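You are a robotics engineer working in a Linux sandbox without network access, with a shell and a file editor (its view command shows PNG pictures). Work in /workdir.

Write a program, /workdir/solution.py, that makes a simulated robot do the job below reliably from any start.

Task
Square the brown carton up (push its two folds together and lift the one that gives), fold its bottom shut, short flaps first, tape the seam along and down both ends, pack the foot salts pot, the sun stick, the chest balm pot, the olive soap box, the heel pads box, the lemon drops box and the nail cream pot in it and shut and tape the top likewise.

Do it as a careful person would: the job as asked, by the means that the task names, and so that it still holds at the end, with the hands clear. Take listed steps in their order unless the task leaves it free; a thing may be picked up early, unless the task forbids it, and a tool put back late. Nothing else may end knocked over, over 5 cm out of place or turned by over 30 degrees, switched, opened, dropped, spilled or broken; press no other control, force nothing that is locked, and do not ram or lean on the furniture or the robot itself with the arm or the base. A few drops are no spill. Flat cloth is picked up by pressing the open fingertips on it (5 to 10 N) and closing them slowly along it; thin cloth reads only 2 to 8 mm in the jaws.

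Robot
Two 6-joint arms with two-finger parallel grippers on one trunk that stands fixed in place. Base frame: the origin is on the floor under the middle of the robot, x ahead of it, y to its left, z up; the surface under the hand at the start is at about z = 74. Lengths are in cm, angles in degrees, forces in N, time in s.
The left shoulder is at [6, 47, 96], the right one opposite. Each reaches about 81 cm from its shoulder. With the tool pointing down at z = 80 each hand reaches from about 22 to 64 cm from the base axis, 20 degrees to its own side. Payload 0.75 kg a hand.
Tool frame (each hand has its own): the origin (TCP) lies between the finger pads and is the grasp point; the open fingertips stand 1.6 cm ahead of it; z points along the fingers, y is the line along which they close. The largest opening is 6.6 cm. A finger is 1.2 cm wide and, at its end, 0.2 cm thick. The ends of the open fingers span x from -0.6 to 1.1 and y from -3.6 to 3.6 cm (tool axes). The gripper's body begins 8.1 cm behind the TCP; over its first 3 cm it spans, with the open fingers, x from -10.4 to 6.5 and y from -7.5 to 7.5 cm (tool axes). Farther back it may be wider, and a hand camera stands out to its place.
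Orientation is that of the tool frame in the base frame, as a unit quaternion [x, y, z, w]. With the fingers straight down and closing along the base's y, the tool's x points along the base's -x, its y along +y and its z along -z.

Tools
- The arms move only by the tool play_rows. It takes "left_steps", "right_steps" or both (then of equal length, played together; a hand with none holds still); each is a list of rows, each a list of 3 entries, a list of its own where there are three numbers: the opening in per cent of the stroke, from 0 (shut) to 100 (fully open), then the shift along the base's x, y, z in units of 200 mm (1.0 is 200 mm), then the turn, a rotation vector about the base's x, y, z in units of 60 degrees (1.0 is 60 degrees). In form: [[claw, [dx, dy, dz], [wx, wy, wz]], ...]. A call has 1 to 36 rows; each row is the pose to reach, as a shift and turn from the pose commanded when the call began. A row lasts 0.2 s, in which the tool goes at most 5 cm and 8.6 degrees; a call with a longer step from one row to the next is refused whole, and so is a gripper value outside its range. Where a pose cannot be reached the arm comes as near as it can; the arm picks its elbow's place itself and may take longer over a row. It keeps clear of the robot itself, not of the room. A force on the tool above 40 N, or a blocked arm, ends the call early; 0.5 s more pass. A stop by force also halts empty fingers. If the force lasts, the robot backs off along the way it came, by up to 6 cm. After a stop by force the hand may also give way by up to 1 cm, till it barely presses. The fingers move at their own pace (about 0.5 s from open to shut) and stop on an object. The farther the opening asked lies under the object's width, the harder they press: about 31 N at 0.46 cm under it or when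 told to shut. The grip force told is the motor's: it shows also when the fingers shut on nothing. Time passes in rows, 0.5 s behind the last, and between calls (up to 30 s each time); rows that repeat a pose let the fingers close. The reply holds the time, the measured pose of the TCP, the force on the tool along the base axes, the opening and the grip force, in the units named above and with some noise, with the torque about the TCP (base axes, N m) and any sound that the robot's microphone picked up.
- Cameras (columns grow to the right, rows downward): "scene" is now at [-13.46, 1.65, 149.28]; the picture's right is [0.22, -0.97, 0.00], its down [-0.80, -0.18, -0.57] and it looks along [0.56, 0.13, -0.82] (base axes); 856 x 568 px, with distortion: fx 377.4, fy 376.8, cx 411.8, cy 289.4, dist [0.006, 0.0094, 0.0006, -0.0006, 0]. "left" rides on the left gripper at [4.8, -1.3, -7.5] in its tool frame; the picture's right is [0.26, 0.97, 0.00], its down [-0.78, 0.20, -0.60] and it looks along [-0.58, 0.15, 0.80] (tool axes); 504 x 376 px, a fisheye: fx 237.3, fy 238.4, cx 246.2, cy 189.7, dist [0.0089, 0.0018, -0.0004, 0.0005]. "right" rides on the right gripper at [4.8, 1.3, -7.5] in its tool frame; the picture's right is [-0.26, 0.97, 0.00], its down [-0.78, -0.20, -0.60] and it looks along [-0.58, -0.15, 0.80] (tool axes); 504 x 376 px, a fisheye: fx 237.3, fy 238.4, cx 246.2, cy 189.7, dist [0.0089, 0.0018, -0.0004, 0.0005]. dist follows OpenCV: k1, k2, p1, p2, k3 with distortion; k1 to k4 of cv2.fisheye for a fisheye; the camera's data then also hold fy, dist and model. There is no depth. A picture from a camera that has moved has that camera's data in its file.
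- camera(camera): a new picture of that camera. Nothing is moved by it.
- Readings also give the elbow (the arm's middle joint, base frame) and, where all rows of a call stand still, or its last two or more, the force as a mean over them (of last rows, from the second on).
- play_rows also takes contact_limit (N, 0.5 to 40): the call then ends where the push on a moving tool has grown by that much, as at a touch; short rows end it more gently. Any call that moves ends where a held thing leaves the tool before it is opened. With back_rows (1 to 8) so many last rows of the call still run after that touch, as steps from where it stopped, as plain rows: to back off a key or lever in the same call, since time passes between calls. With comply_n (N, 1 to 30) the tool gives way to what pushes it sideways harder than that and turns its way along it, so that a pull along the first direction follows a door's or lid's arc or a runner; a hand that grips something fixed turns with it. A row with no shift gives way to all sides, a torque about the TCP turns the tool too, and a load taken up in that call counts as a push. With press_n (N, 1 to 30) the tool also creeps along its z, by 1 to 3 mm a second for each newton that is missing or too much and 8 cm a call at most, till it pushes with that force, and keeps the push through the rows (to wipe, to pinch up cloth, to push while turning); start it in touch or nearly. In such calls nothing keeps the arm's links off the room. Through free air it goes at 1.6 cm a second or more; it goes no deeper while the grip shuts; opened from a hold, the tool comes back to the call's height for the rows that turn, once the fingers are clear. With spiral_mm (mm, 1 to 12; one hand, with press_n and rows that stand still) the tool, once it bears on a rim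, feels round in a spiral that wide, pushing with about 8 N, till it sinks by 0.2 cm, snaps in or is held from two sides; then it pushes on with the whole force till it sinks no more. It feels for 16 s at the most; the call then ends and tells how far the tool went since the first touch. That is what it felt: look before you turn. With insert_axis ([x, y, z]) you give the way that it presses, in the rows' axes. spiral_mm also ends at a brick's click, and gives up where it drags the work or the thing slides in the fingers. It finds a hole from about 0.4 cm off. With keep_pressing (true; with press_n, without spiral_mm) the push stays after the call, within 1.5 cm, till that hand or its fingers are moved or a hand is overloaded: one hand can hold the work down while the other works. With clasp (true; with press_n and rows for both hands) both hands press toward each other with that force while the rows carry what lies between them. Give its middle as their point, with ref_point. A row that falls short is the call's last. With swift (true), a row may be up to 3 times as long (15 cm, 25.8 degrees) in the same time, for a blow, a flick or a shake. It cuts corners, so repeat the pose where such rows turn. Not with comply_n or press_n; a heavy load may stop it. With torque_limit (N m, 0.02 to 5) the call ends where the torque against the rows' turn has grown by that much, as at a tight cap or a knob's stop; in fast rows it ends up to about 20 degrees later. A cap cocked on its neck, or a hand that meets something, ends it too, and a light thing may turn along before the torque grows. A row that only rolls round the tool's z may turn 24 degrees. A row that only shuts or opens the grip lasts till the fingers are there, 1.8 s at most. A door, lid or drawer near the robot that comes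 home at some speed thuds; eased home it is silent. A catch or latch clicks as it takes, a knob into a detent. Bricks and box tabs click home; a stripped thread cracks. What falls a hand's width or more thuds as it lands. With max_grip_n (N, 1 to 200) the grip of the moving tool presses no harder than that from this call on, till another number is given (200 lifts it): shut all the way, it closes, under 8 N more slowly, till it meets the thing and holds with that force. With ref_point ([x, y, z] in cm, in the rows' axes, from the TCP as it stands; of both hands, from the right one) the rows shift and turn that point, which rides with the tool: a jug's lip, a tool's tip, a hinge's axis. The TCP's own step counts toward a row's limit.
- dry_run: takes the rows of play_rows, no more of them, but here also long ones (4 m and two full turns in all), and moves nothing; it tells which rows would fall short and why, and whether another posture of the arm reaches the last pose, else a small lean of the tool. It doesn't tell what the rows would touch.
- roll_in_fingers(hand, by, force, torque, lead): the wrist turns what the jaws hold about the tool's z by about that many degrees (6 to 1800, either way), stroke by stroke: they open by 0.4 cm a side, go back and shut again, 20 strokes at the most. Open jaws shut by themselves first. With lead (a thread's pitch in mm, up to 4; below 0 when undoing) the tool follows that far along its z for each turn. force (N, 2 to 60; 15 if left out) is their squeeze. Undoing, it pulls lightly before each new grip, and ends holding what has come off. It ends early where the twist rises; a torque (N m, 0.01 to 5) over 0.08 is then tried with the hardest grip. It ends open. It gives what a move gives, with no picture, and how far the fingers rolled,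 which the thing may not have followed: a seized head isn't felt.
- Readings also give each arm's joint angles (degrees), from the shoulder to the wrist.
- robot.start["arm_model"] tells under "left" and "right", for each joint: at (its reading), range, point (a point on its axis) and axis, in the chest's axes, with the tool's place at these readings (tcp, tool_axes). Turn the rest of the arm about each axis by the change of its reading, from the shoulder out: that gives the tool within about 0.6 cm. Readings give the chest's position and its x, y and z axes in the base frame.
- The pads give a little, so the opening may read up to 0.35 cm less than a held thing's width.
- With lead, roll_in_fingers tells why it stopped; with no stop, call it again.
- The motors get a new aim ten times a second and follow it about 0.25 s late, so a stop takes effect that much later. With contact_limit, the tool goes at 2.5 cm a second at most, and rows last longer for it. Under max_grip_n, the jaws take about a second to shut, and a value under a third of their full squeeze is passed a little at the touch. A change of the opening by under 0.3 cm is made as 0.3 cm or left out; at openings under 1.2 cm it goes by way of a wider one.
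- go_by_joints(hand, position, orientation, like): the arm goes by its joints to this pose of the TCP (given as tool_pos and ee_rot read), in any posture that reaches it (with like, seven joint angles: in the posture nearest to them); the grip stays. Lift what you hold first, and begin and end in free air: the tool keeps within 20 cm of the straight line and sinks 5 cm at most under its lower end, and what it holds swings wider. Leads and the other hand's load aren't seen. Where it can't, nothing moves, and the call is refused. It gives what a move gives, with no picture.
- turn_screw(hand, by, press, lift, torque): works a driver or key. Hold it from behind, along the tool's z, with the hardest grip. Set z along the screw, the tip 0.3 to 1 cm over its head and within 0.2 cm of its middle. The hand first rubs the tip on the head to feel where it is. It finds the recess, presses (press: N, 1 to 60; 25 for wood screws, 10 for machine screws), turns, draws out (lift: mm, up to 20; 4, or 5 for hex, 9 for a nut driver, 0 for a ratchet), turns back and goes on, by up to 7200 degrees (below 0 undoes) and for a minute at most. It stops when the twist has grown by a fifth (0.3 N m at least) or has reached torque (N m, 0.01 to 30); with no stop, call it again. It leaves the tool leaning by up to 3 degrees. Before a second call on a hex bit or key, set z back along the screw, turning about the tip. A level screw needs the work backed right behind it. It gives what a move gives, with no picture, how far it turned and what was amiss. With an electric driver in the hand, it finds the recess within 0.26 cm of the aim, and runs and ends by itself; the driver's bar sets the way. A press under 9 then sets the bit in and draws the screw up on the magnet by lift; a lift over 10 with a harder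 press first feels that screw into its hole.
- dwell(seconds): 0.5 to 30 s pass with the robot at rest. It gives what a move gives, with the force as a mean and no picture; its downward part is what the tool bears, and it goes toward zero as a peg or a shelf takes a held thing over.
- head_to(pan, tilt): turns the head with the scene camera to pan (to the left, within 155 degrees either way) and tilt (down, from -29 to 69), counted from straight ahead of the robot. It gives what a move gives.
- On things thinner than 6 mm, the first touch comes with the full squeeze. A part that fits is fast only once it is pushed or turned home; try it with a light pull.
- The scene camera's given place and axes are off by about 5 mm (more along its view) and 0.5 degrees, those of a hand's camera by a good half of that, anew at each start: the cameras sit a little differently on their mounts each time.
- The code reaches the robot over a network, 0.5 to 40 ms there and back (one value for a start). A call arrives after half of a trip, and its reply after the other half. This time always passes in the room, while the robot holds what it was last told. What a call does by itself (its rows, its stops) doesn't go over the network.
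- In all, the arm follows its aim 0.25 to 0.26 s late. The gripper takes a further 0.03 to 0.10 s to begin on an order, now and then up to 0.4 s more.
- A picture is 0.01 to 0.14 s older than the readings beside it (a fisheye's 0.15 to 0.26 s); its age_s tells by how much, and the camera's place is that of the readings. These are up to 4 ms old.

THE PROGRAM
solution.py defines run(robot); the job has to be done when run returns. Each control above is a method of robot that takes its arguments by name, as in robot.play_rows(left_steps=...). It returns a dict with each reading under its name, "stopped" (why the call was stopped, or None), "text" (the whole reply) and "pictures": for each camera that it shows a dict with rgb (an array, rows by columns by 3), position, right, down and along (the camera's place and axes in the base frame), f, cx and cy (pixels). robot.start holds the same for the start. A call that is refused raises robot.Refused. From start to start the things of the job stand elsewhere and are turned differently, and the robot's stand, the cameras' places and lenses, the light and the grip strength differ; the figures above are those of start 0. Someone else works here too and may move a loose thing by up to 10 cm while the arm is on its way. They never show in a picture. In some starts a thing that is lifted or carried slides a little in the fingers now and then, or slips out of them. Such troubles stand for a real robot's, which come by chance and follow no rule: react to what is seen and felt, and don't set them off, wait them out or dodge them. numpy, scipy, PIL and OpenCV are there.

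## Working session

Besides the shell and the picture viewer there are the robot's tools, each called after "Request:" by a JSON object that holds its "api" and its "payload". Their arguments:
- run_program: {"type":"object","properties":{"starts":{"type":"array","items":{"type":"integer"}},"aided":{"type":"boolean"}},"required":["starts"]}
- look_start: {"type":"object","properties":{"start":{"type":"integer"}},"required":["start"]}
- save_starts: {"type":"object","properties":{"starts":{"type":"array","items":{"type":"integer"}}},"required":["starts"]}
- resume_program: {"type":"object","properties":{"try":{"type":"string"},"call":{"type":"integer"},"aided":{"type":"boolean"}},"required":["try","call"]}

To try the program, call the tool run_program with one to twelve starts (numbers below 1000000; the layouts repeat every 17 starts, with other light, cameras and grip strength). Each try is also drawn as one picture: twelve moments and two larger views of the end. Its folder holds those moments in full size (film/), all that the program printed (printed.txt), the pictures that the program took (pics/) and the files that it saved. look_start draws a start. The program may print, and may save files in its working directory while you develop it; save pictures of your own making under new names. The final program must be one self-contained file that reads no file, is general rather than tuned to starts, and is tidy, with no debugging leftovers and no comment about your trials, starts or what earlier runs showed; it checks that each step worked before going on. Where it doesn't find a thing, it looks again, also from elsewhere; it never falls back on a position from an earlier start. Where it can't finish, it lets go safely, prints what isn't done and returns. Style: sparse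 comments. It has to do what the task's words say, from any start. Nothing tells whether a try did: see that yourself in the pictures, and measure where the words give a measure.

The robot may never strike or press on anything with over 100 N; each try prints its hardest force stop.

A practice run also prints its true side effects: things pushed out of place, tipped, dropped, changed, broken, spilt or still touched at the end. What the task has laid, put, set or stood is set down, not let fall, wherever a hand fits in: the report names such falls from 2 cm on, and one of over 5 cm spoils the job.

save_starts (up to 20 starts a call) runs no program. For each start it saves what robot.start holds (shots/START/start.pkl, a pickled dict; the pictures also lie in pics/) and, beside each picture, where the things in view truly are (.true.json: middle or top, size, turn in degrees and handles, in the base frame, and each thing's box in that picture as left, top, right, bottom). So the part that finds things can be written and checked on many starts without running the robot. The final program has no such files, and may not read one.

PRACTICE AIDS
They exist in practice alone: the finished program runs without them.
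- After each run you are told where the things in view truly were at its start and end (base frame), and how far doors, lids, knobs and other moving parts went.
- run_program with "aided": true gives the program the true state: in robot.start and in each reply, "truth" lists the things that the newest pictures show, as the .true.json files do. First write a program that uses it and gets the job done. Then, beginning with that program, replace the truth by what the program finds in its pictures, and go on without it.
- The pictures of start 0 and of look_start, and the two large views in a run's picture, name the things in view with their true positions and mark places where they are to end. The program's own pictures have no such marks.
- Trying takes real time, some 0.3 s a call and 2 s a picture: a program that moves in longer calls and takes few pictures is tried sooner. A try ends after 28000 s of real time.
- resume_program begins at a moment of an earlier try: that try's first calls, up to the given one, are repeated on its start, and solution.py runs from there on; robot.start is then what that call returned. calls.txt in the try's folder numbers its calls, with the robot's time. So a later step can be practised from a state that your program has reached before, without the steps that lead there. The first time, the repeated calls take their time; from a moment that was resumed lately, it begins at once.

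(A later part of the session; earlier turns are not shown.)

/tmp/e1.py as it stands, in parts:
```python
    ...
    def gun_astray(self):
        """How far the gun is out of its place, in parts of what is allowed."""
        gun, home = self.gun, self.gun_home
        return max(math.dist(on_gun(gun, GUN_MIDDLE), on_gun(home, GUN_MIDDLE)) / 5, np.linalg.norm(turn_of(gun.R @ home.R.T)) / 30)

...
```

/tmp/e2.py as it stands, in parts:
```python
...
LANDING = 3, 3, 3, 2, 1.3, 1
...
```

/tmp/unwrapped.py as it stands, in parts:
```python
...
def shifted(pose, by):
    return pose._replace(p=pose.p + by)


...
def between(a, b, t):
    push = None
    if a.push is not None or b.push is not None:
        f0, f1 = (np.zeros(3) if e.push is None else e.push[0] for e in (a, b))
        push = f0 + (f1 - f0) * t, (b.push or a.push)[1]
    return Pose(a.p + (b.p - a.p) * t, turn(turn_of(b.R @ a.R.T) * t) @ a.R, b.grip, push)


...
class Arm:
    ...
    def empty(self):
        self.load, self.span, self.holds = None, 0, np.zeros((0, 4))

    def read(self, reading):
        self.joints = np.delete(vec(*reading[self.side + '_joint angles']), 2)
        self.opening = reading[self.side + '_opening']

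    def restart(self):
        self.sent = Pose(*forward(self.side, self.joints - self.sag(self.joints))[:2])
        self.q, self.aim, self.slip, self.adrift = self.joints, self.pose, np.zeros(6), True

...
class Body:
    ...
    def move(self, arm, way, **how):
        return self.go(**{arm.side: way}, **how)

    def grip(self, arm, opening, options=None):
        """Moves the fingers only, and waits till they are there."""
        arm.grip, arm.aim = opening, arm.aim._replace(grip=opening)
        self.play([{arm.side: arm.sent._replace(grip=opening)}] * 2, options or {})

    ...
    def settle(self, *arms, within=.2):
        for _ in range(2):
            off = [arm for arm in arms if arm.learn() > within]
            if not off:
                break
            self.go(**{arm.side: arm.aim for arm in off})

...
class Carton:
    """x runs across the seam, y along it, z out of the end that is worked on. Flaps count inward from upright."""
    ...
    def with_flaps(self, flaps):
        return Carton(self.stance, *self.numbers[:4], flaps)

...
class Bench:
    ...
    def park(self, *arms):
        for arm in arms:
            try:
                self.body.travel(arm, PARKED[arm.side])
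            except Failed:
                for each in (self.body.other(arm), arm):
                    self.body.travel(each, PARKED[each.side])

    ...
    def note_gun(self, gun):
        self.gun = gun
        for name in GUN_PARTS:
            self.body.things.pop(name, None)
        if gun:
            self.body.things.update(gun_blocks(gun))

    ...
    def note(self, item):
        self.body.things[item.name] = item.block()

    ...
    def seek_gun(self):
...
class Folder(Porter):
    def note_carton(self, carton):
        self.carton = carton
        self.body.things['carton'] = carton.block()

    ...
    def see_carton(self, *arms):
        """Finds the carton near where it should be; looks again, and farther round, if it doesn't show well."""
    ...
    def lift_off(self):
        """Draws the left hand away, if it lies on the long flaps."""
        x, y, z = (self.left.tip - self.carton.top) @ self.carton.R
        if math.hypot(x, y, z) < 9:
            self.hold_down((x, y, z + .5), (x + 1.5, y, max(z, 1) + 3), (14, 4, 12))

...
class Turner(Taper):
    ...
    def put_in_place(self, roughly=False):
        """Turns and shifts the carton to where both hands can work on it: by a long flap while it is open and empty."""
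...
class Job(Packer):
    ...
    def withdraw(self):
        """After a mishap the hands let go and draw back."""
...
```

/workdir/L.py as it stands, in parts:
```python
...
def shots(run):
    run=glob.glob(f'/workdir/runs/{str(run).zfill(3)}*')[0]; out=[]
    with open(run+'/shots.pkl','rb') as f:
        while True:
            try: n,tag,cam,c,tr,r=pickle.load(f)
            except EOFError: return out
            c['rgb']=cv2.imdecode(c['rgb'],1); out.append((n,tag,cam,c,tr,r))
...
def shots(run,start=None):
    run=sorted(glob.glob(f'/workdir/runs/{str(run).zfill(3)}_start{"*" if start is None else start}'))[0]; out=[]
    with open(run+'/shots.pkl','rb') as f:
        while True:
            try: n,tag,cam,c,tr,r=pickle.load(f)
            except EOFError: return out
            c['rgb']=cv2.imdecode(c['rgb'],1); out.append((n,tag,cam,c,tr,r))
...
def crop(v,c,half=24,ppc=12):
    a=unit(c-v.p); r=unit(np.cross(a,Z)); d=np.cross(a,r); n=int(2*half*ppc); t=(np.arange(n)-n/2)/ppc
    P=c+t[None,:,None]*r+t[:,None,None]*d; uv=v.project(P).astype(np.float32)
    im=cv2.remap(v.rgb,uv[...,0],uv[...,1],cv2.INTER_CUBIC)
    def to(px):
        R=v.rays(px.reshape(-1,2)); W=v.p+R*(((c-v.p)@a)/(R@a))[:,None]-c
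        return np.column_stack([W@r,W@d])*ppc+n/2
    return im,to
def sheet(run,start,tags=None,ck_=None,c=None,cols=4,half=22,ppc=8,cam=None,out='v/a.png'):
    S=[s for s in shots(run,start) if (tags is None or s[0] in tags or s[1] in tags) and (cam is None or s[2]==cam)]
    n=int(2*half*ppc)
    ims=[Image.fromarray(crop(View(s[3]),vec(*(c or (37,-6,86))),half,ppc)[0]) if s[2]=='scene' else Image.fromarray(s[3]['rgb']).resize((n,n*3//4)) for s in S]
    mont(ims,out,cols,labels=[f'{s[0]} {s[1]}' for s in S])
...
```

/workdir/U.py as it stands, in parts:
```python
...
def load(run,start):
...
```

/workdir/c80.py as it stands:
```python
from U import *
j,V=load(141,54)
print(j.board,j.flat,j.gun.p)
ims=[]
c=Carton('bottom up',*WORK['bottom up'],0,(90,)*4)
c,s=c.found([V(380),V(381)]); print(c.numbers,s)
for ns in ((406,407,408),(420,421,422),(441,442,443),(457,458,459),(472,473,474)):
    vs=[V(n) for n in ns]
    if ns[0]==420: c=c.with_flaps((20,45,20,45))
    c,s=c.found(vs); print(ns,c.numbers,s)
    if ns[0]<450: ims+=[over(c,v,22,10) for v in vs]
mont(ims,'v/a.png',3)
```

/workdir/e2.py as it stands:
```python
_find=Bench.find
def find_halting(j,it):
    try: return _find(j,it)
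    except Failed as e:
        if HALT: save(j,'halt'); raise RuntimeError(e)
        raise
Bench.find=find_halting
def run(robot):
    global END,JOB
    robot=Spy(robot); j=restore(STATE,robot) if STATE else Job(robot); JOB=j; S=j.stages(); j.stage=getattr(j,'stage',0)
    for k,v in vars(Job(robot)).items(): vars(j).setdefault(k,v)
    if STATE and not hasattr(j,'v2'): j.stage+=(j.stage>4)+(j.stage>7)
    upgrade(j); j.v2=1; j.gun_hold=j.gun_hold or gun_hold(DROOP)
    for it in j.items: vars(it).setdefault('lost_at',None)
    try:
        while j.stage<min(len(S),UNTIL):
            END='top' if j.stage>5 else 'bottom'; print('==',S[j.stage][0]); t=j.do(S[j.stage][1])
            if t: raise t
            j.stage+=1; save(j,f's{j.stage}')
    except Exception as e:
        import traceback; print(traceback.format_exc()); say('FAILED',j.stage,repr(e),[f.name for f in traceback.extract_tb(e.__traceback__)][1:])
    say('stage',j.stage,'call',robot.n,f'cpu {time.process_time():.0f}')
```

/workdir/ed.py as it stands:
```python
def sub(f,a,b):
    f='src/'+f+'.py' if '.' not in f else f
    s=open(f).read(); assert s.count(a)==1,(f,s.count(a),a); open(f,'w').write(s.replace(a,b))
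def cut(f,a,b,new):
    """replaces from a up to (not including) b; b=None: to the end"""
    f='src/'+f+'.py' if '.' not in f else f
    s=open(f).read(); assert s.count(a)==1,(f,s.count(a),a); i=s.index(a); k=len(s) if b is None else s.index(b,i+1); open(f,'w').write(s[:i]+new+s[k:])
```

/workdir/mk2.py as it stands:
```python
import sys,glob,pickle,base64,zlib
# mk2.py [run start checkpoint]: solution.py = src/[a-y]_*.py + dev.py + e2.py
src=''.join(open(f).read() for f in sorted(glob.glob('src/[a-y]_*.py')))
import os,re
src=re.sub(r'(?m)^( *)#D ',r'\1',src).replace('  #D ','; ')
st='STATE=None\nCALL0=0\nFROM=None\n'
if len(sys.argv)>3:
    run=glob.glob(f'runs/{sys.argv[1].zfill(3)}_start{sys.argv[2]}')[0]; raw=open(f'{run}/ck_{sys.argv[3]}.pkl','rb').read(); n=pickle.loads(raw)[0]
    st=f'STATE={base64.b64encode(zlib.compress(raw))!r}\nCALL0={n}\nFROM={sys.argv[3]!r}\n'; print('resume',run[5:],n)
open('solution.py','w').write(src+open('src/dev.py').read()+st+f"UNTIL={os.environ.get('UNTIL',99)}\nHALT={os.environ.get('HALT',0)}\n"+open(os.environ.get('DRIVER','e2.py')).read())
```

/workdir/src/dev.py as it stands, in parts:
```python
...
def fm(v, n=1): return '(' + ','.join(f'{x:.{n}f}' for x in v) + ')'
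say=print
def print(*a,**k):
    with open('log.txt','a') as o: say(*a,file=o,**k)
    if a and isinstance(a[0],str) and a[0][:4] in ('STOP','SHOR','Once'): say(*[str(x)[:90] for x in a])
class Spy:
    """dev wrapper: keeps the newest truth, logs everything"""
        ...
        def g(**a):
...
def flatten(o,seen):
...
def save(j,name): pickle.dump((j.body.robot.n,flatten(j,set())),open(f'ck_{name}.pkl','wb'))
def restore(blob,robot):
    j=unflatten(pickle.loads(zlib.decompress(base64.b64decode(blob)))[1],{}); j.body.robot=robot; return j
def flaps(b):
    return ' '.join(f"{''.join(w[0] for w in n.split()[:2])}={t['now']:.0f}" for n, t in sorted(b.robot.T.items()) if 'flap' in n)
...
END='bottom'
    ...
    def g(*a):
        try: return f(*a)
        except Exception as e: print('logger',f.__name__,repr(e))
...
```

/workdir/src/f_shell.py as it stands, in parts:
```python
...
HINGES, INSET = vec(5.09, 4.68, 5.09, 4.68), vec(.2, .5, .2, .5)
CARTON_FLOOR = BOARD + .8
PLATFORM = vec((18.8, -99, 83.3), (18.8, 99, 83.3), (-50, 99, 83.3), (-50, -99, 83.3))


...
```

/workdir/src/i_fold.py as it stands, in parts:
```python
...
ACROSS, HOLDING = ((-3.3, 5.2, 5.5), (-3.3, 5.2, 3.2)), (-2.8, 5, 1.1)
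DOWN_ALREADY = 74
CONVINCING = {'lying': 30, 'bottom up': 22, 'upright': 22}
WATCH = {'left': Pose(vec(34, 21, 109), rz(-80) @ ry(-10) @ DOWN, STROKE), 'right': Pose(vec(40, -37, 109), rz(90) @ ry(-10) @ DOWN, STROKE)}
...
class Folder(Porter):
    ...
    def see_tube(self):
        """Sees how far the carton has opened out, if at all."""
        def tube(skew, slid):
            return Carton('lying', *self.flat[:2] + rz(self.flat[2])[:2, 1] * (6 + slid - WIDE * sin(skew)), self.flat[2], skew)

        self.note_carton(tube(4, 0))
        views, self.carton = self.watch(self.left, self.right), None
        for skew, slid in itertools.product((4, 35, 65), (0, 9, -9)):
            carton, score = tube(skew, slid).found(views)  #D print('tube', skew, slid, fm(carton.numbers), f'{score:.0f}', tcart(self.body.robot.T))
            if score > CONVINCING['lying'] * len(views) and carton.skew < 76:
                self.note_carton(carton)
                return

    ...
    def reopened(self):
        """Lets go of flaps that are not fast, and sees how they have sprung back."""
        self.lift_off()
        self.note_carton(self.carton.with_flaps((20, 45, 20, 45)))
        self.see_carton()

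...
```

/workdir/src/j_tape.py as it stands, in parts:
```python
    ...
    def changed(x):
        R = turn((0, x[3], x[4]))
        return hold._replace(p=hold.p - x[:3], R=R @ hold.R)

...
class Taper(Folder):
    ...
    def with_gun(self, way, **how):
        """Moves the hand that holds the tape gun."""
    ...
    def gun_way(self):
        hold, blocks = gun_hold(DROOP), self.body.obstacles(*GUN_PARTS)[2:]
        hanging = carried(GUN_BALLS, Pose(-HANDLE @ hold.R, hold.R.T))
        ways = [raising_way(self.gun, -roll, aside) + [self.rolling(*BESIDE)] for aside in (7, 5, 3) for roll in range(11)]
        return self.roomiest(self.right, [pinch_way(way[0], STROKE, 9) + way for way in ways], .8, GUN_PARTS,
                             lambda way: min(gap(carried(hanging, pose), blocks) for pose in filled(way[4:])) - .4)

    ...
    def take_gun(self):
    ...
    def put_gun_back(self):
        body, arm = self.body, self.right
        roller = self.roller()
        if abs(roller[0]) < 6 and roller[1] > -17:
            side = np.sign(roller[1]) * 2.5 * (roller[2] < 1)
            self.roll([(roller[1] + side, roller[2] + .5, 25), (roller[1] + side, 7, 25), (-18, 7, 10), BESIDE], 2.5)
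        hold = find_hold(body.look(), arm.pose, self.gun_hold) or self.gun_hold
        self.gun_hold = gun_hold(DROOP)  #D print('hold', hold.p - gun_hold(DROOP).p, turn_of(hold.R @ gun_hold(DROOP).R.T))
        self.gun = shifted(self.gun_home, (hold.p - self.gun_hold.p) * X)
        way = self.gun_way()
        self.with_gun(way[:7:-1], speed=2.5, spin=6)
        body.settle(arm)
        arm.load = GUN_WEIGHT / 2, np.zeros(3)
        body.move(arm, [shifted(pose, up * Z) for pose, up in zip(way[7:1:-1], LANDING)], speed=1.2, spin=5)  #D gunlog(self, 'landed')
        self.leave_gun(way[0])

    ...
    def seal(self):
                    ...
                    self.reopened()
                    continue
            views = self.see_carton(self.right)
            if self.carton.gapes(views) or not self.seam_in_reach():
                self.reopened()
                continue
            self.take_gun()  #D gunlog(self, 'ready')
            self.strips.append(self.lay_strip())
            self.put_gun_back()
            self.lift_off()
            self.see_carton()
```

```bash
cd /workdir && python - <<'EOF'
from ed import *
sub('i_fold',"DOWN_ALREADY = 74\n","")
sub('f_shell',"CARTON_FLOOR = BOARD + .8\n","CARTON_FLOOR = BOARD + .8\nDOWN_ALREADY = 74\n")
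sub('f_shell','''        carton = self
        for flap in (NEAR, LEFT, RIGHT, FAR, NEAR):
            options = [carton.changed((angle - carton.flaps[flap]) * np.eye(8)[4 + flap]) for angle in range(int(min(self.flaps[flap], 0)) - 16, 101, 2)]
''','''        """A short flap that was down can't have risen while a long one leans over it."""
        carton = self
        for flap in (NEAR, LEFT, RIGHT, FAR, NEAR):
            latched = flap in (LEFT, RIGHT) and self.flaps[flap] > DOWN_ALREADY and carton.flaps[NEAR] > 25
            angles = range(82 if latched else int(min(self.flaps[flap], 0)) - 16, 101, 2)
            options = [carton.changed((angle - carton.flaps[flap]) * np.eye(8)[4 + flap]) for angle in angles]
''')
sub('i_fold',"self.carton.with_flaps((20, 45, 20, 45))","self.carton.with_flaps(np.minimum(self.carton.flaps, (45, 88, 45, 88)))")
EOF
sed -i 's/c=c.with_flaps((20,45,20,45))/c=c.with_flaps(np.minimum(c.flaps,(45,88,45,88)))/' c80.py; python c80.py | grep -v "^   "; cat src/h_goods.py
```

```text
[40.7  -5.91  2.14] [40.71 -6.05  2.25] [ 34.72 -46.82  77.8 ]
[ 35.74 -14.04  42.77   0.44  90.    90.    90.    90.  ] 71.56392296627817
(406, 407, 408) [ 35.56 -12.2   41.56   2.03  90.    90.    90.    90.  ] 94.10028266838805
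(420, 421, 422) [ 35.53 -12.21  41.47   2.02  51.22  92.8   53.43  89.06] 107.70175659860195
(441, 442, 443) [ 31.13 -18.46  31.24   1.28  52.81  92.12  53.7   91.44] 103.1943269121674
(457, 458, 459) [ 29.65 -23.49  23.54   0.25  51.83  88.35  52.08  90.17] 90.5780795228417
(472, 473, 474) [ 29.66 -23.5   23.51   0.    51.98  87.93  52.56  91.42] 90.64624384482482


# ---------------------------------------------------------------- moving the goods

Move = namedtuple('Move', 'worth arm hold put rise swing', defaults=(0,))
GENTLE, FIRM = {'max_grip_n': 12}, {'max_grip_n': 200}

# In the order of packing: the place across and along the carton, the hand's heading, and the turn of its grip.
PLACES = {'chest balm pot': (-4, .7, 145, 0), 'nail cream pot': (4.6, -.5, -21, 0),
          'lemon drops box': (-3.6, -6.4, 223, 90), 'heel pads box': (-3.9, 7.3, 131, 0),
          'foot salts pot': (3.4, -7.2, -48, 0), 'olive soap box': (2.8, 5.7, 75, 0), 'sun stick': (.1, -3, -90, 0)}
LEANING, OVER_THE_FLAPS = ry(-30) @ DOWN, 18


def packing_holds(item):
    end, spin = np.sign(item.axes[2, 2]), PLACES[item.name][3]
    turns = [ry(90 - 90 * end) @ rz(spin + more) @ LEANING for more in range(0, 360, 15 if item.round else 180)]
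    return [tip_at(end * (item.size[2] / 2 - 1.4) * Z + R[:, 2], R, min(STROKE, item.width(R) + 3)) for R in turns]


def held_at(item, hold, swing=0):
    """The tool's pose for a hold. Fingers that are swung a little aslant turn the item as they shut."""
    return hold._replace(p=item.centre + item.axes @ hold.p, R=rz(swing) @ item.axes @ hold.R)


def pick_way(pick):
    z = pick.R[:, 2]
    return [shifted(pick, -8 * z), pick, shifted(pick, 5 * unit(2 * Z - z))]


class Porter(Bench):
    def leeway(self, arm, way, blocks, least=.2):
        """The room that the arm has along a way, in cm; its joints' room counts too."""
        for q in sorted(arm.postures(way[1], 3), key=room, reverse=True):
            if gap(padded(arm.balls(q, way[1].grip)), blocks) < least:
                break
            (before, a), (after, b) = arm.follow(q, way[:1]), arm.follow(q, way[2:])
            if min(a, b) > 3:
                return min(a / 6, b / 6, gap(padded(np.vstack([arm.balls(p, way[1].grip) for p in before + after])), blocks))
        return -1

    def picks(self, item, arm, swing):
        """The best way to take an item at each pitch and depth, with its worth."""
        blocks, found = self.body.obstacles(item.name), []
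        for pitch, worth, holds in item.holds():
            options = []
            for hold in holds:
                pick = held_at(item, hold, swing)
                if pick.R[2, 2] < -.05 and abs(pick.R[2, 1]) < .6:
                    leeway = self.leeway(arm, pick_way(pick), blocks)
                    if leeway > .2:
                        options.append((worth + min(leeway, 1.5) + min(hold.grip - item.width(hold.R), 2.5) / 2 - 2 * abs(pick.R[2, 1])
                                        - np.abs(arm.posture(pick, arm.q) - arm.q).max() / 600, pitch, hold))
            found += sorted(options, key=lambda option: -option[0])[:1]
        return sorted(found, key=lambda option: -option[0])

    def put_at(self, item, hold, R, place, loose=1.8):
        """The tool's pose that sets an item down there, with the tool turned so."""
        axes = R @ hold.R.T
        centre = vec(*place, self.floor(vec(*place, 0)) + np.abs(axes[2]) @ item.size / 2)
        return Pose(centre + axes @ hold.p, R, min(STROKE, item.width(hold.R) + loose))

    def is_stored(self, item):
        x, y, _ = item.centre
        aside = abs(y - self.board[1]) > 39 or (y - self.board[1] > 33 and abs(x - self.board[0]) > 9.5)
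        return item.tilt < 1 and aside and math.hypot(x - 6, abs(y) - 47) < 52

    def free_places(self, item, arm, xs, ys):
        others = [block for name, block in self.body.things.items() if name != item.name]
        places = [rz(self.board[2])[:2, :2] @ (x, y * arm.sign) + self.board[:2] for y in ys for x in xs]
        return [place for place in places if 25 < place[0] < 54 and gap(vec((*place, 77, 5)), others) > 0]

    def packing_hold(self, item):
        """The right hand's best hold on a standing item that lets it go into the carton, if there is one."""
        blocks, best, most = self.body.obstacles(item.name), None, .5
        for hold in packing_holds(item) if item.tilt < 1 else ():
            leeway = self.leeway(self.right, pick_way(held_at(item, hold)), blocks, most)
            if most < min(leeway, 2):
                best, most = hold, min(leeway, 2)
        return best

    def plan_move(self, item, stands, swing):
        """Stands the item at one of an arm's stands, handy for packing if it can; else puts it by to take it anew."""
        moves, blocks = [], self.body.obstacles(item.name)
        for arm in (self.left, self.right):
            if item.centre[1] * arm.sign < -14:
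                continue
            spare = self.free_places(item, arm, (6, 9, 3, 12, 0, -8, -11), (26, 29, 32, 23, 36, 40, 52))
            ends = [(0, 0, stands(arm)), (180, .3, stands(arm)), (90, 5, spare), (-90, 5, spare)]
            ends += [(0, 2.5, spare), (180, 2.8, spare)] * (item.tilt > 1)
            for (worth, pitch, hold), (quarter, cost, places) in itertools.product(self.picks(item, arm, swing), ends):
                lean, worth = wrap(pitch - quarter), worth - cost - .5 * (arm is self.right)
                for place, heading in itertools.product(places, (0, 180, 90, -90, 45, -45, 135, -135)):
                    if abs(lean) > 75 or any(move.worth >= worth for move in moves):
                        break
                    put = self.put_at(item, hold, rz(heading) @ ry(lean) @ DOWN, place)
                    if self.leeway(arm, [shifted(put, 7 * Z), put], blocks, .5) > .5:
                        handy = quarter % 180 or place[1] > 20 or self.packing_hold(item.held(put, hold))
                        moves.append(Move(worth - 1.5 * (not handy), arm, hold, put, 7, swing))
        return max(moves, key=lambda move: move.worth, default=None)

    def carrying(self, arm):
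        return len(arm.holds) > 0 and arm.opening > arm.span - .7

    def take(self, item, move):
        body, arm, hold = self.body, move.arm, move.hold
        planned = held_at(item, hold, move.swing)
        body.travel(arm, pick_way(planned)[0], pick_way(planned)[1:])
        body.settle(arm)
        if not item.track(self.look(arm)):
            raise Failed(f'the {item.name} is not where it was')
        above, pick, lifted = pick_way(held_at(item, hold, move.swing))
        if not body.move(arm, [between(above, pick, .4), pick], speed=1, options=GENTLE):
            raise Failed(f'the hand met something at the {item.name}')
        if math.dist(arm.pose.p, pick.p) < 1.5:
            body.settle(arm, within=.3)
        body.grip(arm, 0)
        if abs(arm.opening - item.width(hold.R)) > .8:
            raise Failed(f'the hand missed the {item.name}')
        del body.things[item.name]
        arm.span, arm.holds = arm.opening, carried(item.balls(), Pose(-hold.p @ hold.R, hold.R.T))
        body.move(arm, lifted._replace(grip=0), speed=2)

    def bring(self, item, move):
        """Carries the item to above its place; returns the hand's view there and the hold that it shows."""
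        body, arm = self.body, move.arm
        for again in (True, True, False):
            try:
                if self.carrying(arm):
                    body.travel(arm, shifted(move.put, move.rise * Z)._replace(grip=0), [move.put])
                break
            except Failed:
                if not again:
                    raise
        if not self.carrying(arm):
            raise Failed(f'the {item.name} slipped')
        view = self.look(arm)
        hold = item.hold_seen(view, arm.pose, move.hold)  #D holdlog(self, item, arm, move.hold, hold)
        return view, hold

    def set_down(self, item, move, hold, put):
        """Lowers the item to its place and opens the fingers; they stay just above it."""
        body, arm = self.body, move.arm
        lowered = body.move(arm, shifted(put, 1.6 * Z)._replace(grip=0), speed=1)
        if not (lowered and math.dist(arm.pose.p, arm.aim.p) < 1.5 and self.carrying(arm)):
            body.move(arm, shifted(put, move.rise * Z)._replace(grip=0), speed=2)
            raise Failed(f'the {item.name} met something on its way down')
        body.settle(arm, within=.3)
        body.move(arm, shifted(put, -.15 * Z)._replace(grip=0), speed=.5, hold=1)
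        body.grip(arm, put.grip)
        arm.empty()
        vars(item).update(vars(item.held(put, hold)))
        self.note(item)
        body.move(arm, [shifted(put, 2 * Z), shifted(put, 7 * Z)], speed=2)

    @contextlib.contextmanager
    def holding(self, item, move):
        """Takes an item. After a mishap the hand puts it back if it can, and the goods are looked over."""
        self.park(self.body.other(move.arm))
        try:
            self.take(item, move)
            yield
        except Failed:
            with contextlib.suppress(Failed):
                if self.carrying(move.arm):
                    _, pick, lifted = pick_way(held_at(item, move.hold, move.swing)._replace(grip=0))
                    self.body.travel(move.arm, lifted, [pick])
                    self.body.move(move.arm, shifted(pick, .3 * Z), speed=1)
            item.lose(move.arm.tip if len(move.arm.holds) else item.centre)
            self.let_go(move.arm)
            self.take_stock()
            raise

    def shift(self, item, stands):
        move = next(filter(None, (self.plan_move(item, stands, swing) for swing in (0, 10, -10, 18, -18))), None)
        if move is None:
            item.lose(item.centre)
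            raise Failed(f'no hand can take the {item.name}')
        with self.holding(item, move):
            hold, planned = self.bring(item, move)[1], item.held(move.put, move.hold)
            R = planned.axes @ hold.R
            way = [move.arm.aim, self.put_at(item, hold, R, planned.centre[:2])]
            if self.leeway(move.arm, way, self.body.obstacles(), 0) <= 0:
                R = move.put.R
            self.set_down(item, move, hold, self.put_at(item, hold, R, planned.centre[:2]))

    def let_go(self, arm):
        """Backs off after a mishap. What is still held is lowered till it stands."""
        body = self.body
        if self.carrying(arm):
            drop = min(gap(carried(arm.holds, arm.pose), body.furniture[:2]), 30)
            body.move(arm, shifted(arm.pose, -drop * Z), speed=.5, options={'contact_limit': 8})
        body.move(arm, arm.aim._replace(grip=STROKE, push=None))
        arm.empty()
        for back in pick_way(arm.aim)[::-2]:
            if arm.follow(arm.q, [back])[1] > 0 and body.move(arm, back, speed=2):
                break

    def persevere(self, item, done, step, tries=6):
        """Takes steps with an item till it is done; says whether it is."""
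        for _ in range(tries):
            try:
                if not item.known:
                    self.find(item)
                if not done(item):
                    step(item)
                if done(item):
                    return True
            except Failed as trouble:
                print(f'Once more: {trouble}.')
        return False

    def store(self, item):
        self.shift(item, lambda arm: self.free_places(item, arm, range(13, -17, -2), (42, 51.5)) +
                   self.free_places(item, arm, (13, 11, -11, -13), (34.5,)))

    def clear_bench(self):
        """Stands all the goods out of the carton's way."""
        for look in (True, True, False):
            if look:
                self.take_stock()
            farthest_first = sorted(self.items, key=lambda item: -item.centre[0] if item.views else 0)
            left = [item for item in farthest_first if not self.persevere(item, self.is_stored, self.store, 4)]
        if left:
            raise Failed(f'the {left[0].name} could not be cleared out of the way')
```

```bash
cd /workdir && cat > c84.py <<'EOF'
from U import *
def put(j,run,st,n,stage):
    j.stage=stage; j.v2=1; j.fresh=1; pickle.dump((n,flatten(j,set())),open(f'runs/{run}_start{st}/ck_u.pkl','wb'))
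j,V=load(141,55); j.body.robot=None
j.note_carton(Carton('upright',42.17,-11.81,44.14,0,(90,)*4)); j.strips=[True]; j.note_gun(None)
for it in j.items: it.centre=vec(42,-12,78); it.known=True
put(j,141,55,788,8)
j,V=load(141,54); j.body.robot=None
j.note_carton(Carton('bottom up',35.56,-12.2,41.56,2,(90,)*4)); j.note_gun(None)
T={'foot':(52.5,36.1,78.6,-15),'sun ':(45.6,-57.4,77.9,0),'ches':(44.4,35.9,77,0),'oliv':(36.4,35.8,78.6,0),'heel':(54.1,-57,77.5,0),'lemo':(37.6,-57.6,77,0),'nail':(28.2,35.6,77.4,0)}
for it in j.items: it.centre=vec(*T[it.name[:4]][:3]); it.axes=np.eye(3); it.known=True; j.note(it)
put(j,141,54,355,4)
EOF
python c84.py; python - <<'EOF'
s=open('/workdir/e2.py').read()
s=s.replace("    try:\n        while","    if getattr(j,'fresh',0):\n        j.fresh=0\n        for a in (j.left,j.right): a.read(robot.start); a.grip=a.opening; a.bias=np.zeros(6); a.restart()\n        j.withdraw(); j.see_carton()\n    try:\n        while")
open('/workdir/e2.py','w').write(s)
EOF
python mk2.py 141 55 u
```

```text
resume 141_start55 788
```

Request:
{"api": "resume_program", "payload": {"try": "141_start55", "call": 788, "aided": true}}

```text
start 55: the program ran to its end; ended at 1310 s after 29 calls; force stops 0; side effects: none; picture: runs/143_start55/film.png
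truly, at the start (base frame, cm): foot salts pot middle [58.7, -1.2, 78.6], turned -24.0 degrees; brown carton inside top [38.0, 6.0, 82.7], turned -90.0 degrees; sun stick middle [62.8, -23.2, 77.9], turned 92.0 degrees; chest balm pot middle [60.6, 33.2, 76.8], turned -178.0 degrees; olive soap box middle [33.7, 31.1, 78.6], turned 66.0 degrees; heel pads box middle [56.9, -26.5, 78.4], turned 78.0 degrees; lemon drops box middle [42.3, -29.1, 77.9], turned 69.0 degrees; nail cream pot middle [37.9, 22.3, 77.4], turned -175.0 degrees; brown carton back bottom flap middle [33.6, -9.0, 76.0], turned to 0.0 degrees (shut 90.0, open 0.0); brown carton back wall middle [42.5, -9.0, 76.0], turned to 178.0 degrees (shut 90.0, open 0.0); brown carton left bottom flap middle [34.0, 9.5, 75.7], turned to 0.0 degrees (shut 90.0, open 0.0); brown carton left wall middle [42.5, 9.5, 75.7], turned to 2.0 degrees (shut 90.0, open 0.0); packing board middle [42.5, -1.5, 74.4], turned -90.0 degrees; brown carton back top flap middle [51.4, -9.0, 76.0], turned to 0.0 degrees (shut 90.0, open 0.0); brown carton front bottom flap middle [33.6, 6.0, 75.1], turned to 0.0 degrees (shut 90.0, open 0.0); brown carton left top flap middle [51.0, 9.5, 75.7], turned to 0.0 degrees (shut 90.0, open 0.0)
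truly, at the end (base frame, cm): brown carton middle [48.4, -5.2, 80.1], turned -42.0 degrees; red tape gun middle [42.4, -40.9, 77.8], turned -1.0 degrees; brown carton back top flap middle [41.1, -14.1, 85.2], turned to 90.2 degrees (shut 90.0, open 0.0); brown carton back wall middle [38.5, -17.0, 80.1], turned to 91.9 degrees (shut 90.0, open 0.0); brown carton left top flap middle [38.1, -6.1, 84.8], turned to 89.9 degrees (shut 90.0, open 0.0); brown carton front top flap middle [45.9, -8.0, 85.2], turned to 90.3 degrees (shut 90.0, open 0.0)
truly, parts that move: brown carton back bottom flap turns from 90 (shut) to 0 (open) degrees: 0 at the start, 0 to 0 on the way, 0 at the end; brown carton back wall turns from 90 (shut) to 0 (open) degrees: 178 at the start, 91.9 to 178 on the way, 91.9 at the end; brown carton left bottom flap turns from 90 (shut) to 0 (open) degrees: 0 at the start, 0 to 0 on the way, 0 at the end; brown carton left wall turns from 90 (shut) to 0 (open) degrees: 2 at the start, 2 to 88.1 on the way, 88.1 at the end; brown carton back top flap turns from 90 (shut) to 0 (open) degrees: 0 at the start, 0 to 90.3 on the way, 90.2 at the end; brown carton front bottom flap turns from 90 (shut) to 0 (open) degrees: 0 at the start, 0 to 0 on the way, 0 at the end; brown carton left top flap turns from 90 (shut) to 0 (open) degrees: 0 at the start, 0 to 90 on the way, 89.9 at the end; brown carton front top flap turns from 90 (shut) to 0 (open) degrees: 90.3 at the start, 90.3 to 90.3 on the way, 90.3 at the end
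stage 11 call 817 cpu 2
```

```bash
cd /workdir && grep -v "^   " runs/143_start55/log.txt | cut -c1-200; ls runs/143_start55/film | head -20; python - <<'EOF'
from PIL import Image
im=Image.open('/workdir/runs/143_start55/film.png'); im.crop((0,0,1280,600)).save('/workdir/v/a.png')
EOF
```

```text
805 seen (42.9,-11.3,48.1,0.0,90.0,90.0,90.0,90.0) 89 | a=88 bt=90 ft=90 lt=90 rt=90 C[48.4, -5.2, 80.1] y-42.0 t90
== folding and taping its top
[True] [1 1 1 1 1 1 1 1 1 1 1 1 1]
== putting the tape gun back
  outline (45.6,-40.1,-2.0) 30.15219444121195
  outline (45.3,-39.9,-1.5,0.1,2.0,0.1) 30.493777249225182
817 gun (32.7,-42.5,77.8) (-2,0,0) astray 0.29 true [33.1, -42.5, 77.8] [42.4, -40.9, 77.8] -1.0 0
== drawing the hands back
00_1264s.png
01_1264s.png
02_1294s.png
03_1294s.png
04_1294s.png
05_1296s.png
06_1296s.png
07_1310s.png
08_1310s.png
09_1310s.png
10_1310s.png
11_1310s.png
```

View /workdir/v/a.png

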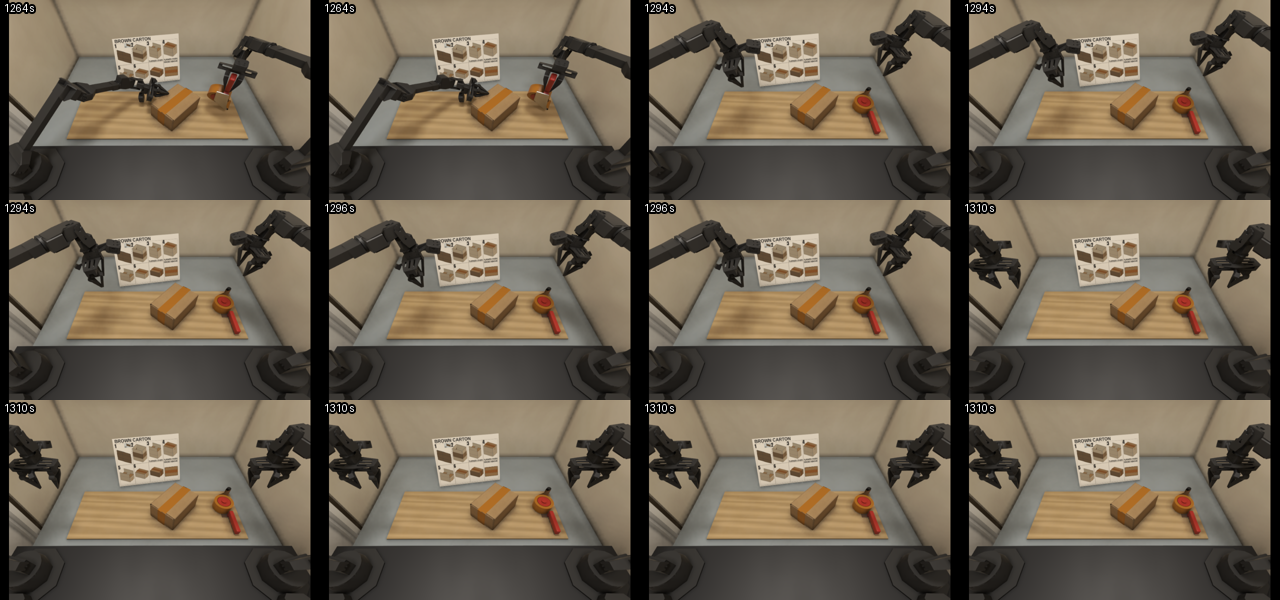

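```bash
cd /workdir && python - <<'EOF'
from ed import *
sub('m_job','''            self.put_gun_back()
''','''            self.put_gun_back()
        if self.carton and self.carton.shut:
            self.lift_off()
''')
EOF
sed -i 's/put(j,141,55,788,8)/put(j,141,55,792,8)/' c84.py; python c84.py; python mk2.py 141 55 u
```

```text
resume 141_start55 792
```

Request:
{"api": "resume_program", "payload": {"try": "141_start55", "call": 792, "aided": true}}

```text
start 55: the program ran to its end; ended at 1315 s after 29 calls; force stops 1, the hardest at 52 N; side effects: none; picture: runs/144_start55/film.png
truly, at the start (base frame, cm): foot salts pot middle [58.7, -1.2, 78.6], turned -24.0 degrees; brown carton inside top [38.0, 6.0, 82.7], turned -90.0 degrees; sun stick middle [62.8, -23.2, 77.9], turned 92.0 degrees; chest balm pot middle [60.6, 33.2, 76.8], turned -178.0 degrees; olive soap box middle [33.7, 31.1, 78.6], turned 66.0 degrees; heel pads box middle [56.9, -26.5, 78.4], turned 78.0 degrees; lemon drops box middle [42.3, -29.1, 77.9], turned 69.0 degrees; nail cream pot middle [37.9, 22.3, 77.4], turned -175.0 degrees; brown carton back bottom flap middle [33.6, -9.0, 76.0], turned to 0.0 degrees (shut 90.0, open 0.0); brown carton back wall middle [42.5, -9.0, 76.0], turned to 178.0 degrees (shut 90.0, open 0.0); brown carton left bottom flap middle [34.0, 9.5, 75.7], turned to 0.0 degrees (shut 90.0, open 0.0); brown carton left wall middle [42.5, 9.5, 75.7], turned to 2.0 degrees (shut 90.0, open 0.0); packing board middle [42.5, -1.5, 74.4], turned -90.0 degrees; brown carton back top flap middle [51.4, -9.0, 76.0], turned to 0.0 degrees (shut 90.0, open 0.0); brown carton front bottom flap middle [33.6, 6.0, 75.1], turned to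 0.0 degrees (shut 90.0, open 0.0); brown carton left top flap middle [51.0, 9.5, 75.7], turned to 0.0 degrees (shut 90.0, open 0.0)
truly, at the end (base frame, cm): brown carton middle [48.0, -6.0, 80.1], turned -46.0 degrees; red tape gun middle [43.5, -41.0, 77.8], turned -1.0 degrees; brown carton back top flap middle [40.1, -14.4, 85.2], turned to 90.2 degrees (shut 90.0, open 0.0); brown carton back wall middle [37.3, -17.1, 80.1], turned to 91.9 degrees (shut 90.0, open 0.0); brown carton right top flap middle [47.7, -16.9, 84.8], turned to 89.9 degrees (shut 90.0, open 0.0); brown carton front top flap middle [45.3, -8.7, 85.2], turned to 90.2 degrees (shut 90.0, open 0.0); brown carton left top flap middle [37.6, -6.2, 84.8], turned to 89.9 degrees (shut 90.0, open 0.0)
truly, parts that move: brown carton back bottom flap turns from 90 (shut) to 0 (open) degrees: 0 at the start, 0 to 0 on the way, 0 at the end; brown carton back wall turns from 90 (shut) to 0 (open) degrees: 178 at the start, 91.9 to 178 on the way, 91.9 at the end; brown carton left bottom flap turns from 90 (shut) to 0 (open) degrees: 0 at the start, 0 to 0 on the way, 0 at the end; brown carton left wall turns from 90 (shut) to 0 (open) degrees: 2 at the start, 2 to 88.1 on the way, 88.1 at the end; brown carton back top flap turns from 90 (shut) to 0 (open) degrees: 0 at the start, 0 to 90.3 on the way, 90.2 at the end; brown carton front bottom flap turns from 90 (shut) to 0 (open) degrees: 0 at the start, 0 to 0 on the way, 0 at the end; brown carton left top flap turns from 90 (shut) to 0 (open) degrees: 0 at the start, 0 to 90 on the way, 89.9 at the end; brown carton front top flap turns from 90 (shut) to 0 (open) degrees: 90.3 at the start, 90.2 to 90.3 on the way, 90.2 at the end
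stage 11 call 821 cpu 2
```

```bash
cd /workdir && python - <<'EOF'
from ed import *
sub('j_tape','''        body.move(arm, [shifted(pose, up * Z) for pose, up in zip(way[7:1:-1], LANDING)], speed=1.2, spin=5)''','''        self.with_gun([shifted(pose, up * Z) for pose, up in zip(way[7:1:-1], LANDING)], speed=1.2, spin=5)''')
EOF
cat > e5.py <<'EOF'
def run(robot):
    global END,JOB
    robot=Spy(robot); j=restore(STATE,robot); JOB=j; b=j.body; arm=j.right
    for a in (j.left,j.right): a.read(robot.start); a.grip=a.opening; a.bias=np.zeros(6); a.restart()
    j.withdraw(); j.see_carton(); say(j.do(j.stow_gun))
    for k in DROPS:
        try:
            j.put_in_place(); j.park(j.left); j.take_gun(); j.gun=shifted(j.gun_home,-.8*X); way=j.gun_way()
            j.with_gun(way[:7:-1],speed=2.5,spin=6); b.settle(arm); L=[arm.aim]+[shifted(pose,up*Z) for pose,up in zip(way[7:1:-1],LANDING)]
            n=int(k); b.move(arm,L[:n+1]+[between(L[n],L[n+1],k-n)],speed=1.2,spin=5)
            b.grip(arm,3.2); b.grip(arm,0); arm.empty(); j.note_gun(None); j.withdraw(); j.see_carton(); j.seek_gun(); g=j.gun
            say('drop',k,robot.n,fm(g.p),fm(Rotation.from_matrix(g.R).as_euler('ZYX',True),0),fm(j.carton.numbers[:3])); save(j,f'd{k}')
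            t=j.do(j.stow_gun); say('  ->',t,robot.n,f'{j.gun_astray():.2f}')
            if t: break
            j.see_carton()
        except Exception as e:
            import traceback; print(traceback.format_exc()); say('FAILED',k,repr(e),[f.name for f in traceback.extract_tb(e.__traceback__)][1:]); break
DROPS=[1.6,1,2,.2,2.6,1.3,3.2]
EOF
DRIVER=e5.py python mk2.py 141 55 u
```

```text
resume 141_start55 792
```

Request:
{"api": "resume_program", "payload": {"try": "141_start55", "call": 792, "aided": true}}

```text
start 55: the program ran to its end; ended at 1472 s after 128 calls; force stops 1, the hardest at 51 N; side effects: none; picture: runs/145_start55/film.png
truly, at the start (base frame, cm): foot salts pot middle [58.7, -1.2, 78.6], turned -24.0 degrees; brown carton inside top [38.0, 6.0, 82.7], turned -90.0 degrees; sun stick middle [62.8, -23.2, 77.9], turned 92.0 degrees; chest balm pot middle [60.6, 33.2, 76.8], turned -178.0 degrees; olive soap box middle [33.7, 31.1, 78.6], turned 66.0 degrees; heel pads box middle [56.9, -26.5, 78.4], turned 78.0 degrees; lemon drops box middle [42.3, -29.1, 77.9], turned 69.0 degrees; nail cream pot middle [37.9, 22.3, 77.4], turned -175.0 degrees; brown carton back bottom flap middle [33.6, -9.0, 76.0], turned to 0.0 degrees (shut 90.0, open 0.0); brown carton back wall middle [42.5, -9.0, 76.0], turned to 178.0 degrees (shut 90.0, open 0.0); brown carton left bottom flap middle [34.0, 9.5, 75.7], turned to 0.0 degrees (shut 90.0, open 0.0); brown carton left wall middle [42.5, 9.5, 75.7], turned to 2.0 degrees (shut 90.0, open 0.0); packing board middle [42.5, -1.5, 74.4], turned -90.0 degrees; brown carton back top flap middle [51.4, -9.0, 76.0], turned to 0.0 degrees (shut 90.0, open 0.0); brown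 carton front bottom flap middle [33.6, 6.0, 75.1], turned to 0.0 degrees (shut 90.0, open 0.0); brown carton left top flap middle [51.0, 9.5, 75.7], turned to 0.0 degrees (shut 90.0, open 0.0)
truly, at the end (base frame, cm): brown carton middle [48.6, -5.8, 80.1], turned -48.0 degrees; red tape gun middle [29.3, -23.7, 79.6], turned -53.0 degrees; brown carton back top flap middle [40.3, -13.9, 85.2], turned to 90.0 degrees (shut 90.0, open 0.0); brown carton back wall middle [37.4, -16.4, 80.1], turned to 92.0 degrees (shut 90.0, open 0.0); brown carton right wall middle [50.4, -19.5, 80.1], turned to 88.0 degrees (shut 90.0, open 0.0); brown carton front top flap middle [45.7, -8.4, 85.2], turned to 90.0 degrees (shut 90.0, open 0.0); brown carton left top flap middle [38.2, -5.5, 84.8], turned to 89.7 degrees (shut 90.0, open 0.0)
truly, parts that move: brown carton back bottom flap turns from 90 (shut) to 0 (open) degrees: 0 at the start, 0 to 90 on the way, 90 at the end; brown carton back wall turns from 90 (shut) to 0 (open) degrees: 178 at the start, 91.9 to 178 on the way, 92 at the end; brown carton left bottom flap turns from 90 (shut) to 0 (open) degrees: 0 at the start, 0 to 0 on the way, 0 at the end; brown carton left wall turns from 90 (shut) to 0 (open) degrees: 2 at the start, 2 to 88.1 on the way, 88 at the end; brown carton back top flap turns from 90 (shut) to 0 (open) degrees: 0 at the start, 0 to 90.3 on the way, 90 at the end; brown carton front bottom flap turns from 90 (shut) to 0 (open) degrees: 0 at the start, 0 to 0 on the way, 0 at the end; brown carton left top flap turns from 90 (shut) to 0 (open) degrees: 0 at the start, 0 to 90 on the way, 89.7 at the end; brown carton front top flap turns from 90 (shut) to 0 (open) degrees: 90.3 at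 the start, 90 to 90.3 on the way, 90 at the end
None
drop 1.6 852 (25.0,-23.9,80.5) (-27,-12,-100) (42.2,-11.8,43.8)
Once more: the right arm has no room at the gun handle.
Once more: the right arm has no room at the gun handle.
Once more: the right arm has no room at the gun handle.
  -> the right arm has no room at the gun handle 920 4.39
```

```bash
cd /workdir && cat runs/145_start55/log.txt | grep -v "^   " | cut -c1-200 | tail -32; python - <<'EOF'
from L import *
S=shots(145,55); print([(s[0],s[2][0]) for s in S])
sheet(145,55,[s[0] for s in S if 845<s[0]<885][:12],c=(32,-26,80),half=22,ppc=8)
EOF
```

```text
809 seen (42.1,-11.7,44.2,0.0,90.0,90.0,90.0,90.0) 90 | a=88 bb=90 bt=90 ft=90 lt=90 rt=90 C[48.0, -6.0, 80.1] y-46.0 t90
  outline (46.6,-40.4,-2.0) 30.055996519839482
  outline (46.3,-40.0,-1.5,0.1,2.2,0.1) 30.383268161264134
814 gun (33.8,-42.7,77.8) (-2,0,0) astray 0.13 true [34.1, -42.7, 77.8] [43.5, -41.1, 77.8] -1.0 0
  outline (46.5,-40.4,-1.8) 43.43966400058534
  outline (46.5,-40.4,-1.1,-0.6,1.3,-0.1) 44.248528017920336
819 gun (33.7,-42.8,77.8) (-2,0,0) astray 0.16 true [34.1, -42.7, 77.8] [43.5, -41.1, 77.8] -1.0 0
844 seen (42.2,-11.8,43.8,0.0,90.0,90.0,90.0,90.0) 88 | a=88 bt=90 ft=90 lt=90 rt=90 C[48.0, -6.0, 80.1] y-46.0 t90
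852 gun (25.0,-23.9,80.5) (-27,-12,-100) astray 3.51 true [23.6, -22.7, 79.9] [32.1, -26.9, 80.4] -26.0 90
857 gun (25.2,-23.9,79.8) (-27,-21,-86) astray 3.30 true [23.6, -22.7, 79.9] [32.1, -26.9, 80.4] -26.0 90
way (26.5,-21.0,83.6) (26.4,-15.1,89.0) (-17.9,60.7,138.5)
867 gun (23.7,-16.8,77.9) (-54,-25,-95) astray 4.39 true [23.8, -16.3, 77.4] [29.3, -23.7, 79.6] -53.0 90
882 seen (42.5,-11.3,41.6,0.0,90.0,90.0,90.0,90.0) 90 | a=88 bt=90 ft=90 lt=90 rt=90 C[48.6, -5.8, 80.1] y-48.0 t90
Once more: the right arm has no room at the gun handle.
897 seen (42.5,-11.3,41.7,0.0,90.0,90.0,90.0,90.0) 92 | a=88 bt=90 ft=90 lt=90 rt=90 C[48.6, -5.8, 80.1] y-48.0 t90
Once more: the right arm has no room at the gun handle.
912 seen (42.4,-11.3,41.5,0.0,90.0,90.0,90.0,90.0) 89 | a=88 bt=90 ft=90 lt=90 rt=90 C[48.6, -5.8, 80.1] y-48.0 t90
Once more: the right arm has no room at the gun handle.
[(807, 's'), (808, 'l'), (809, 'r'), (814, 's'), (818, 's'), (819, 'r'), (842, 's'), (843, 'l'), (844, 'r'), (849, 's'), (852, 'r'), (856, 's'), (857, 'r'), (866, 's'), (867, 'r'), (880, 's'), (881, 'l'), (882, 'r'), (895, 's'), (896, 'l'), (897, 'r'), (910, 's'), (911, 'l'), (912, 'r')]
```

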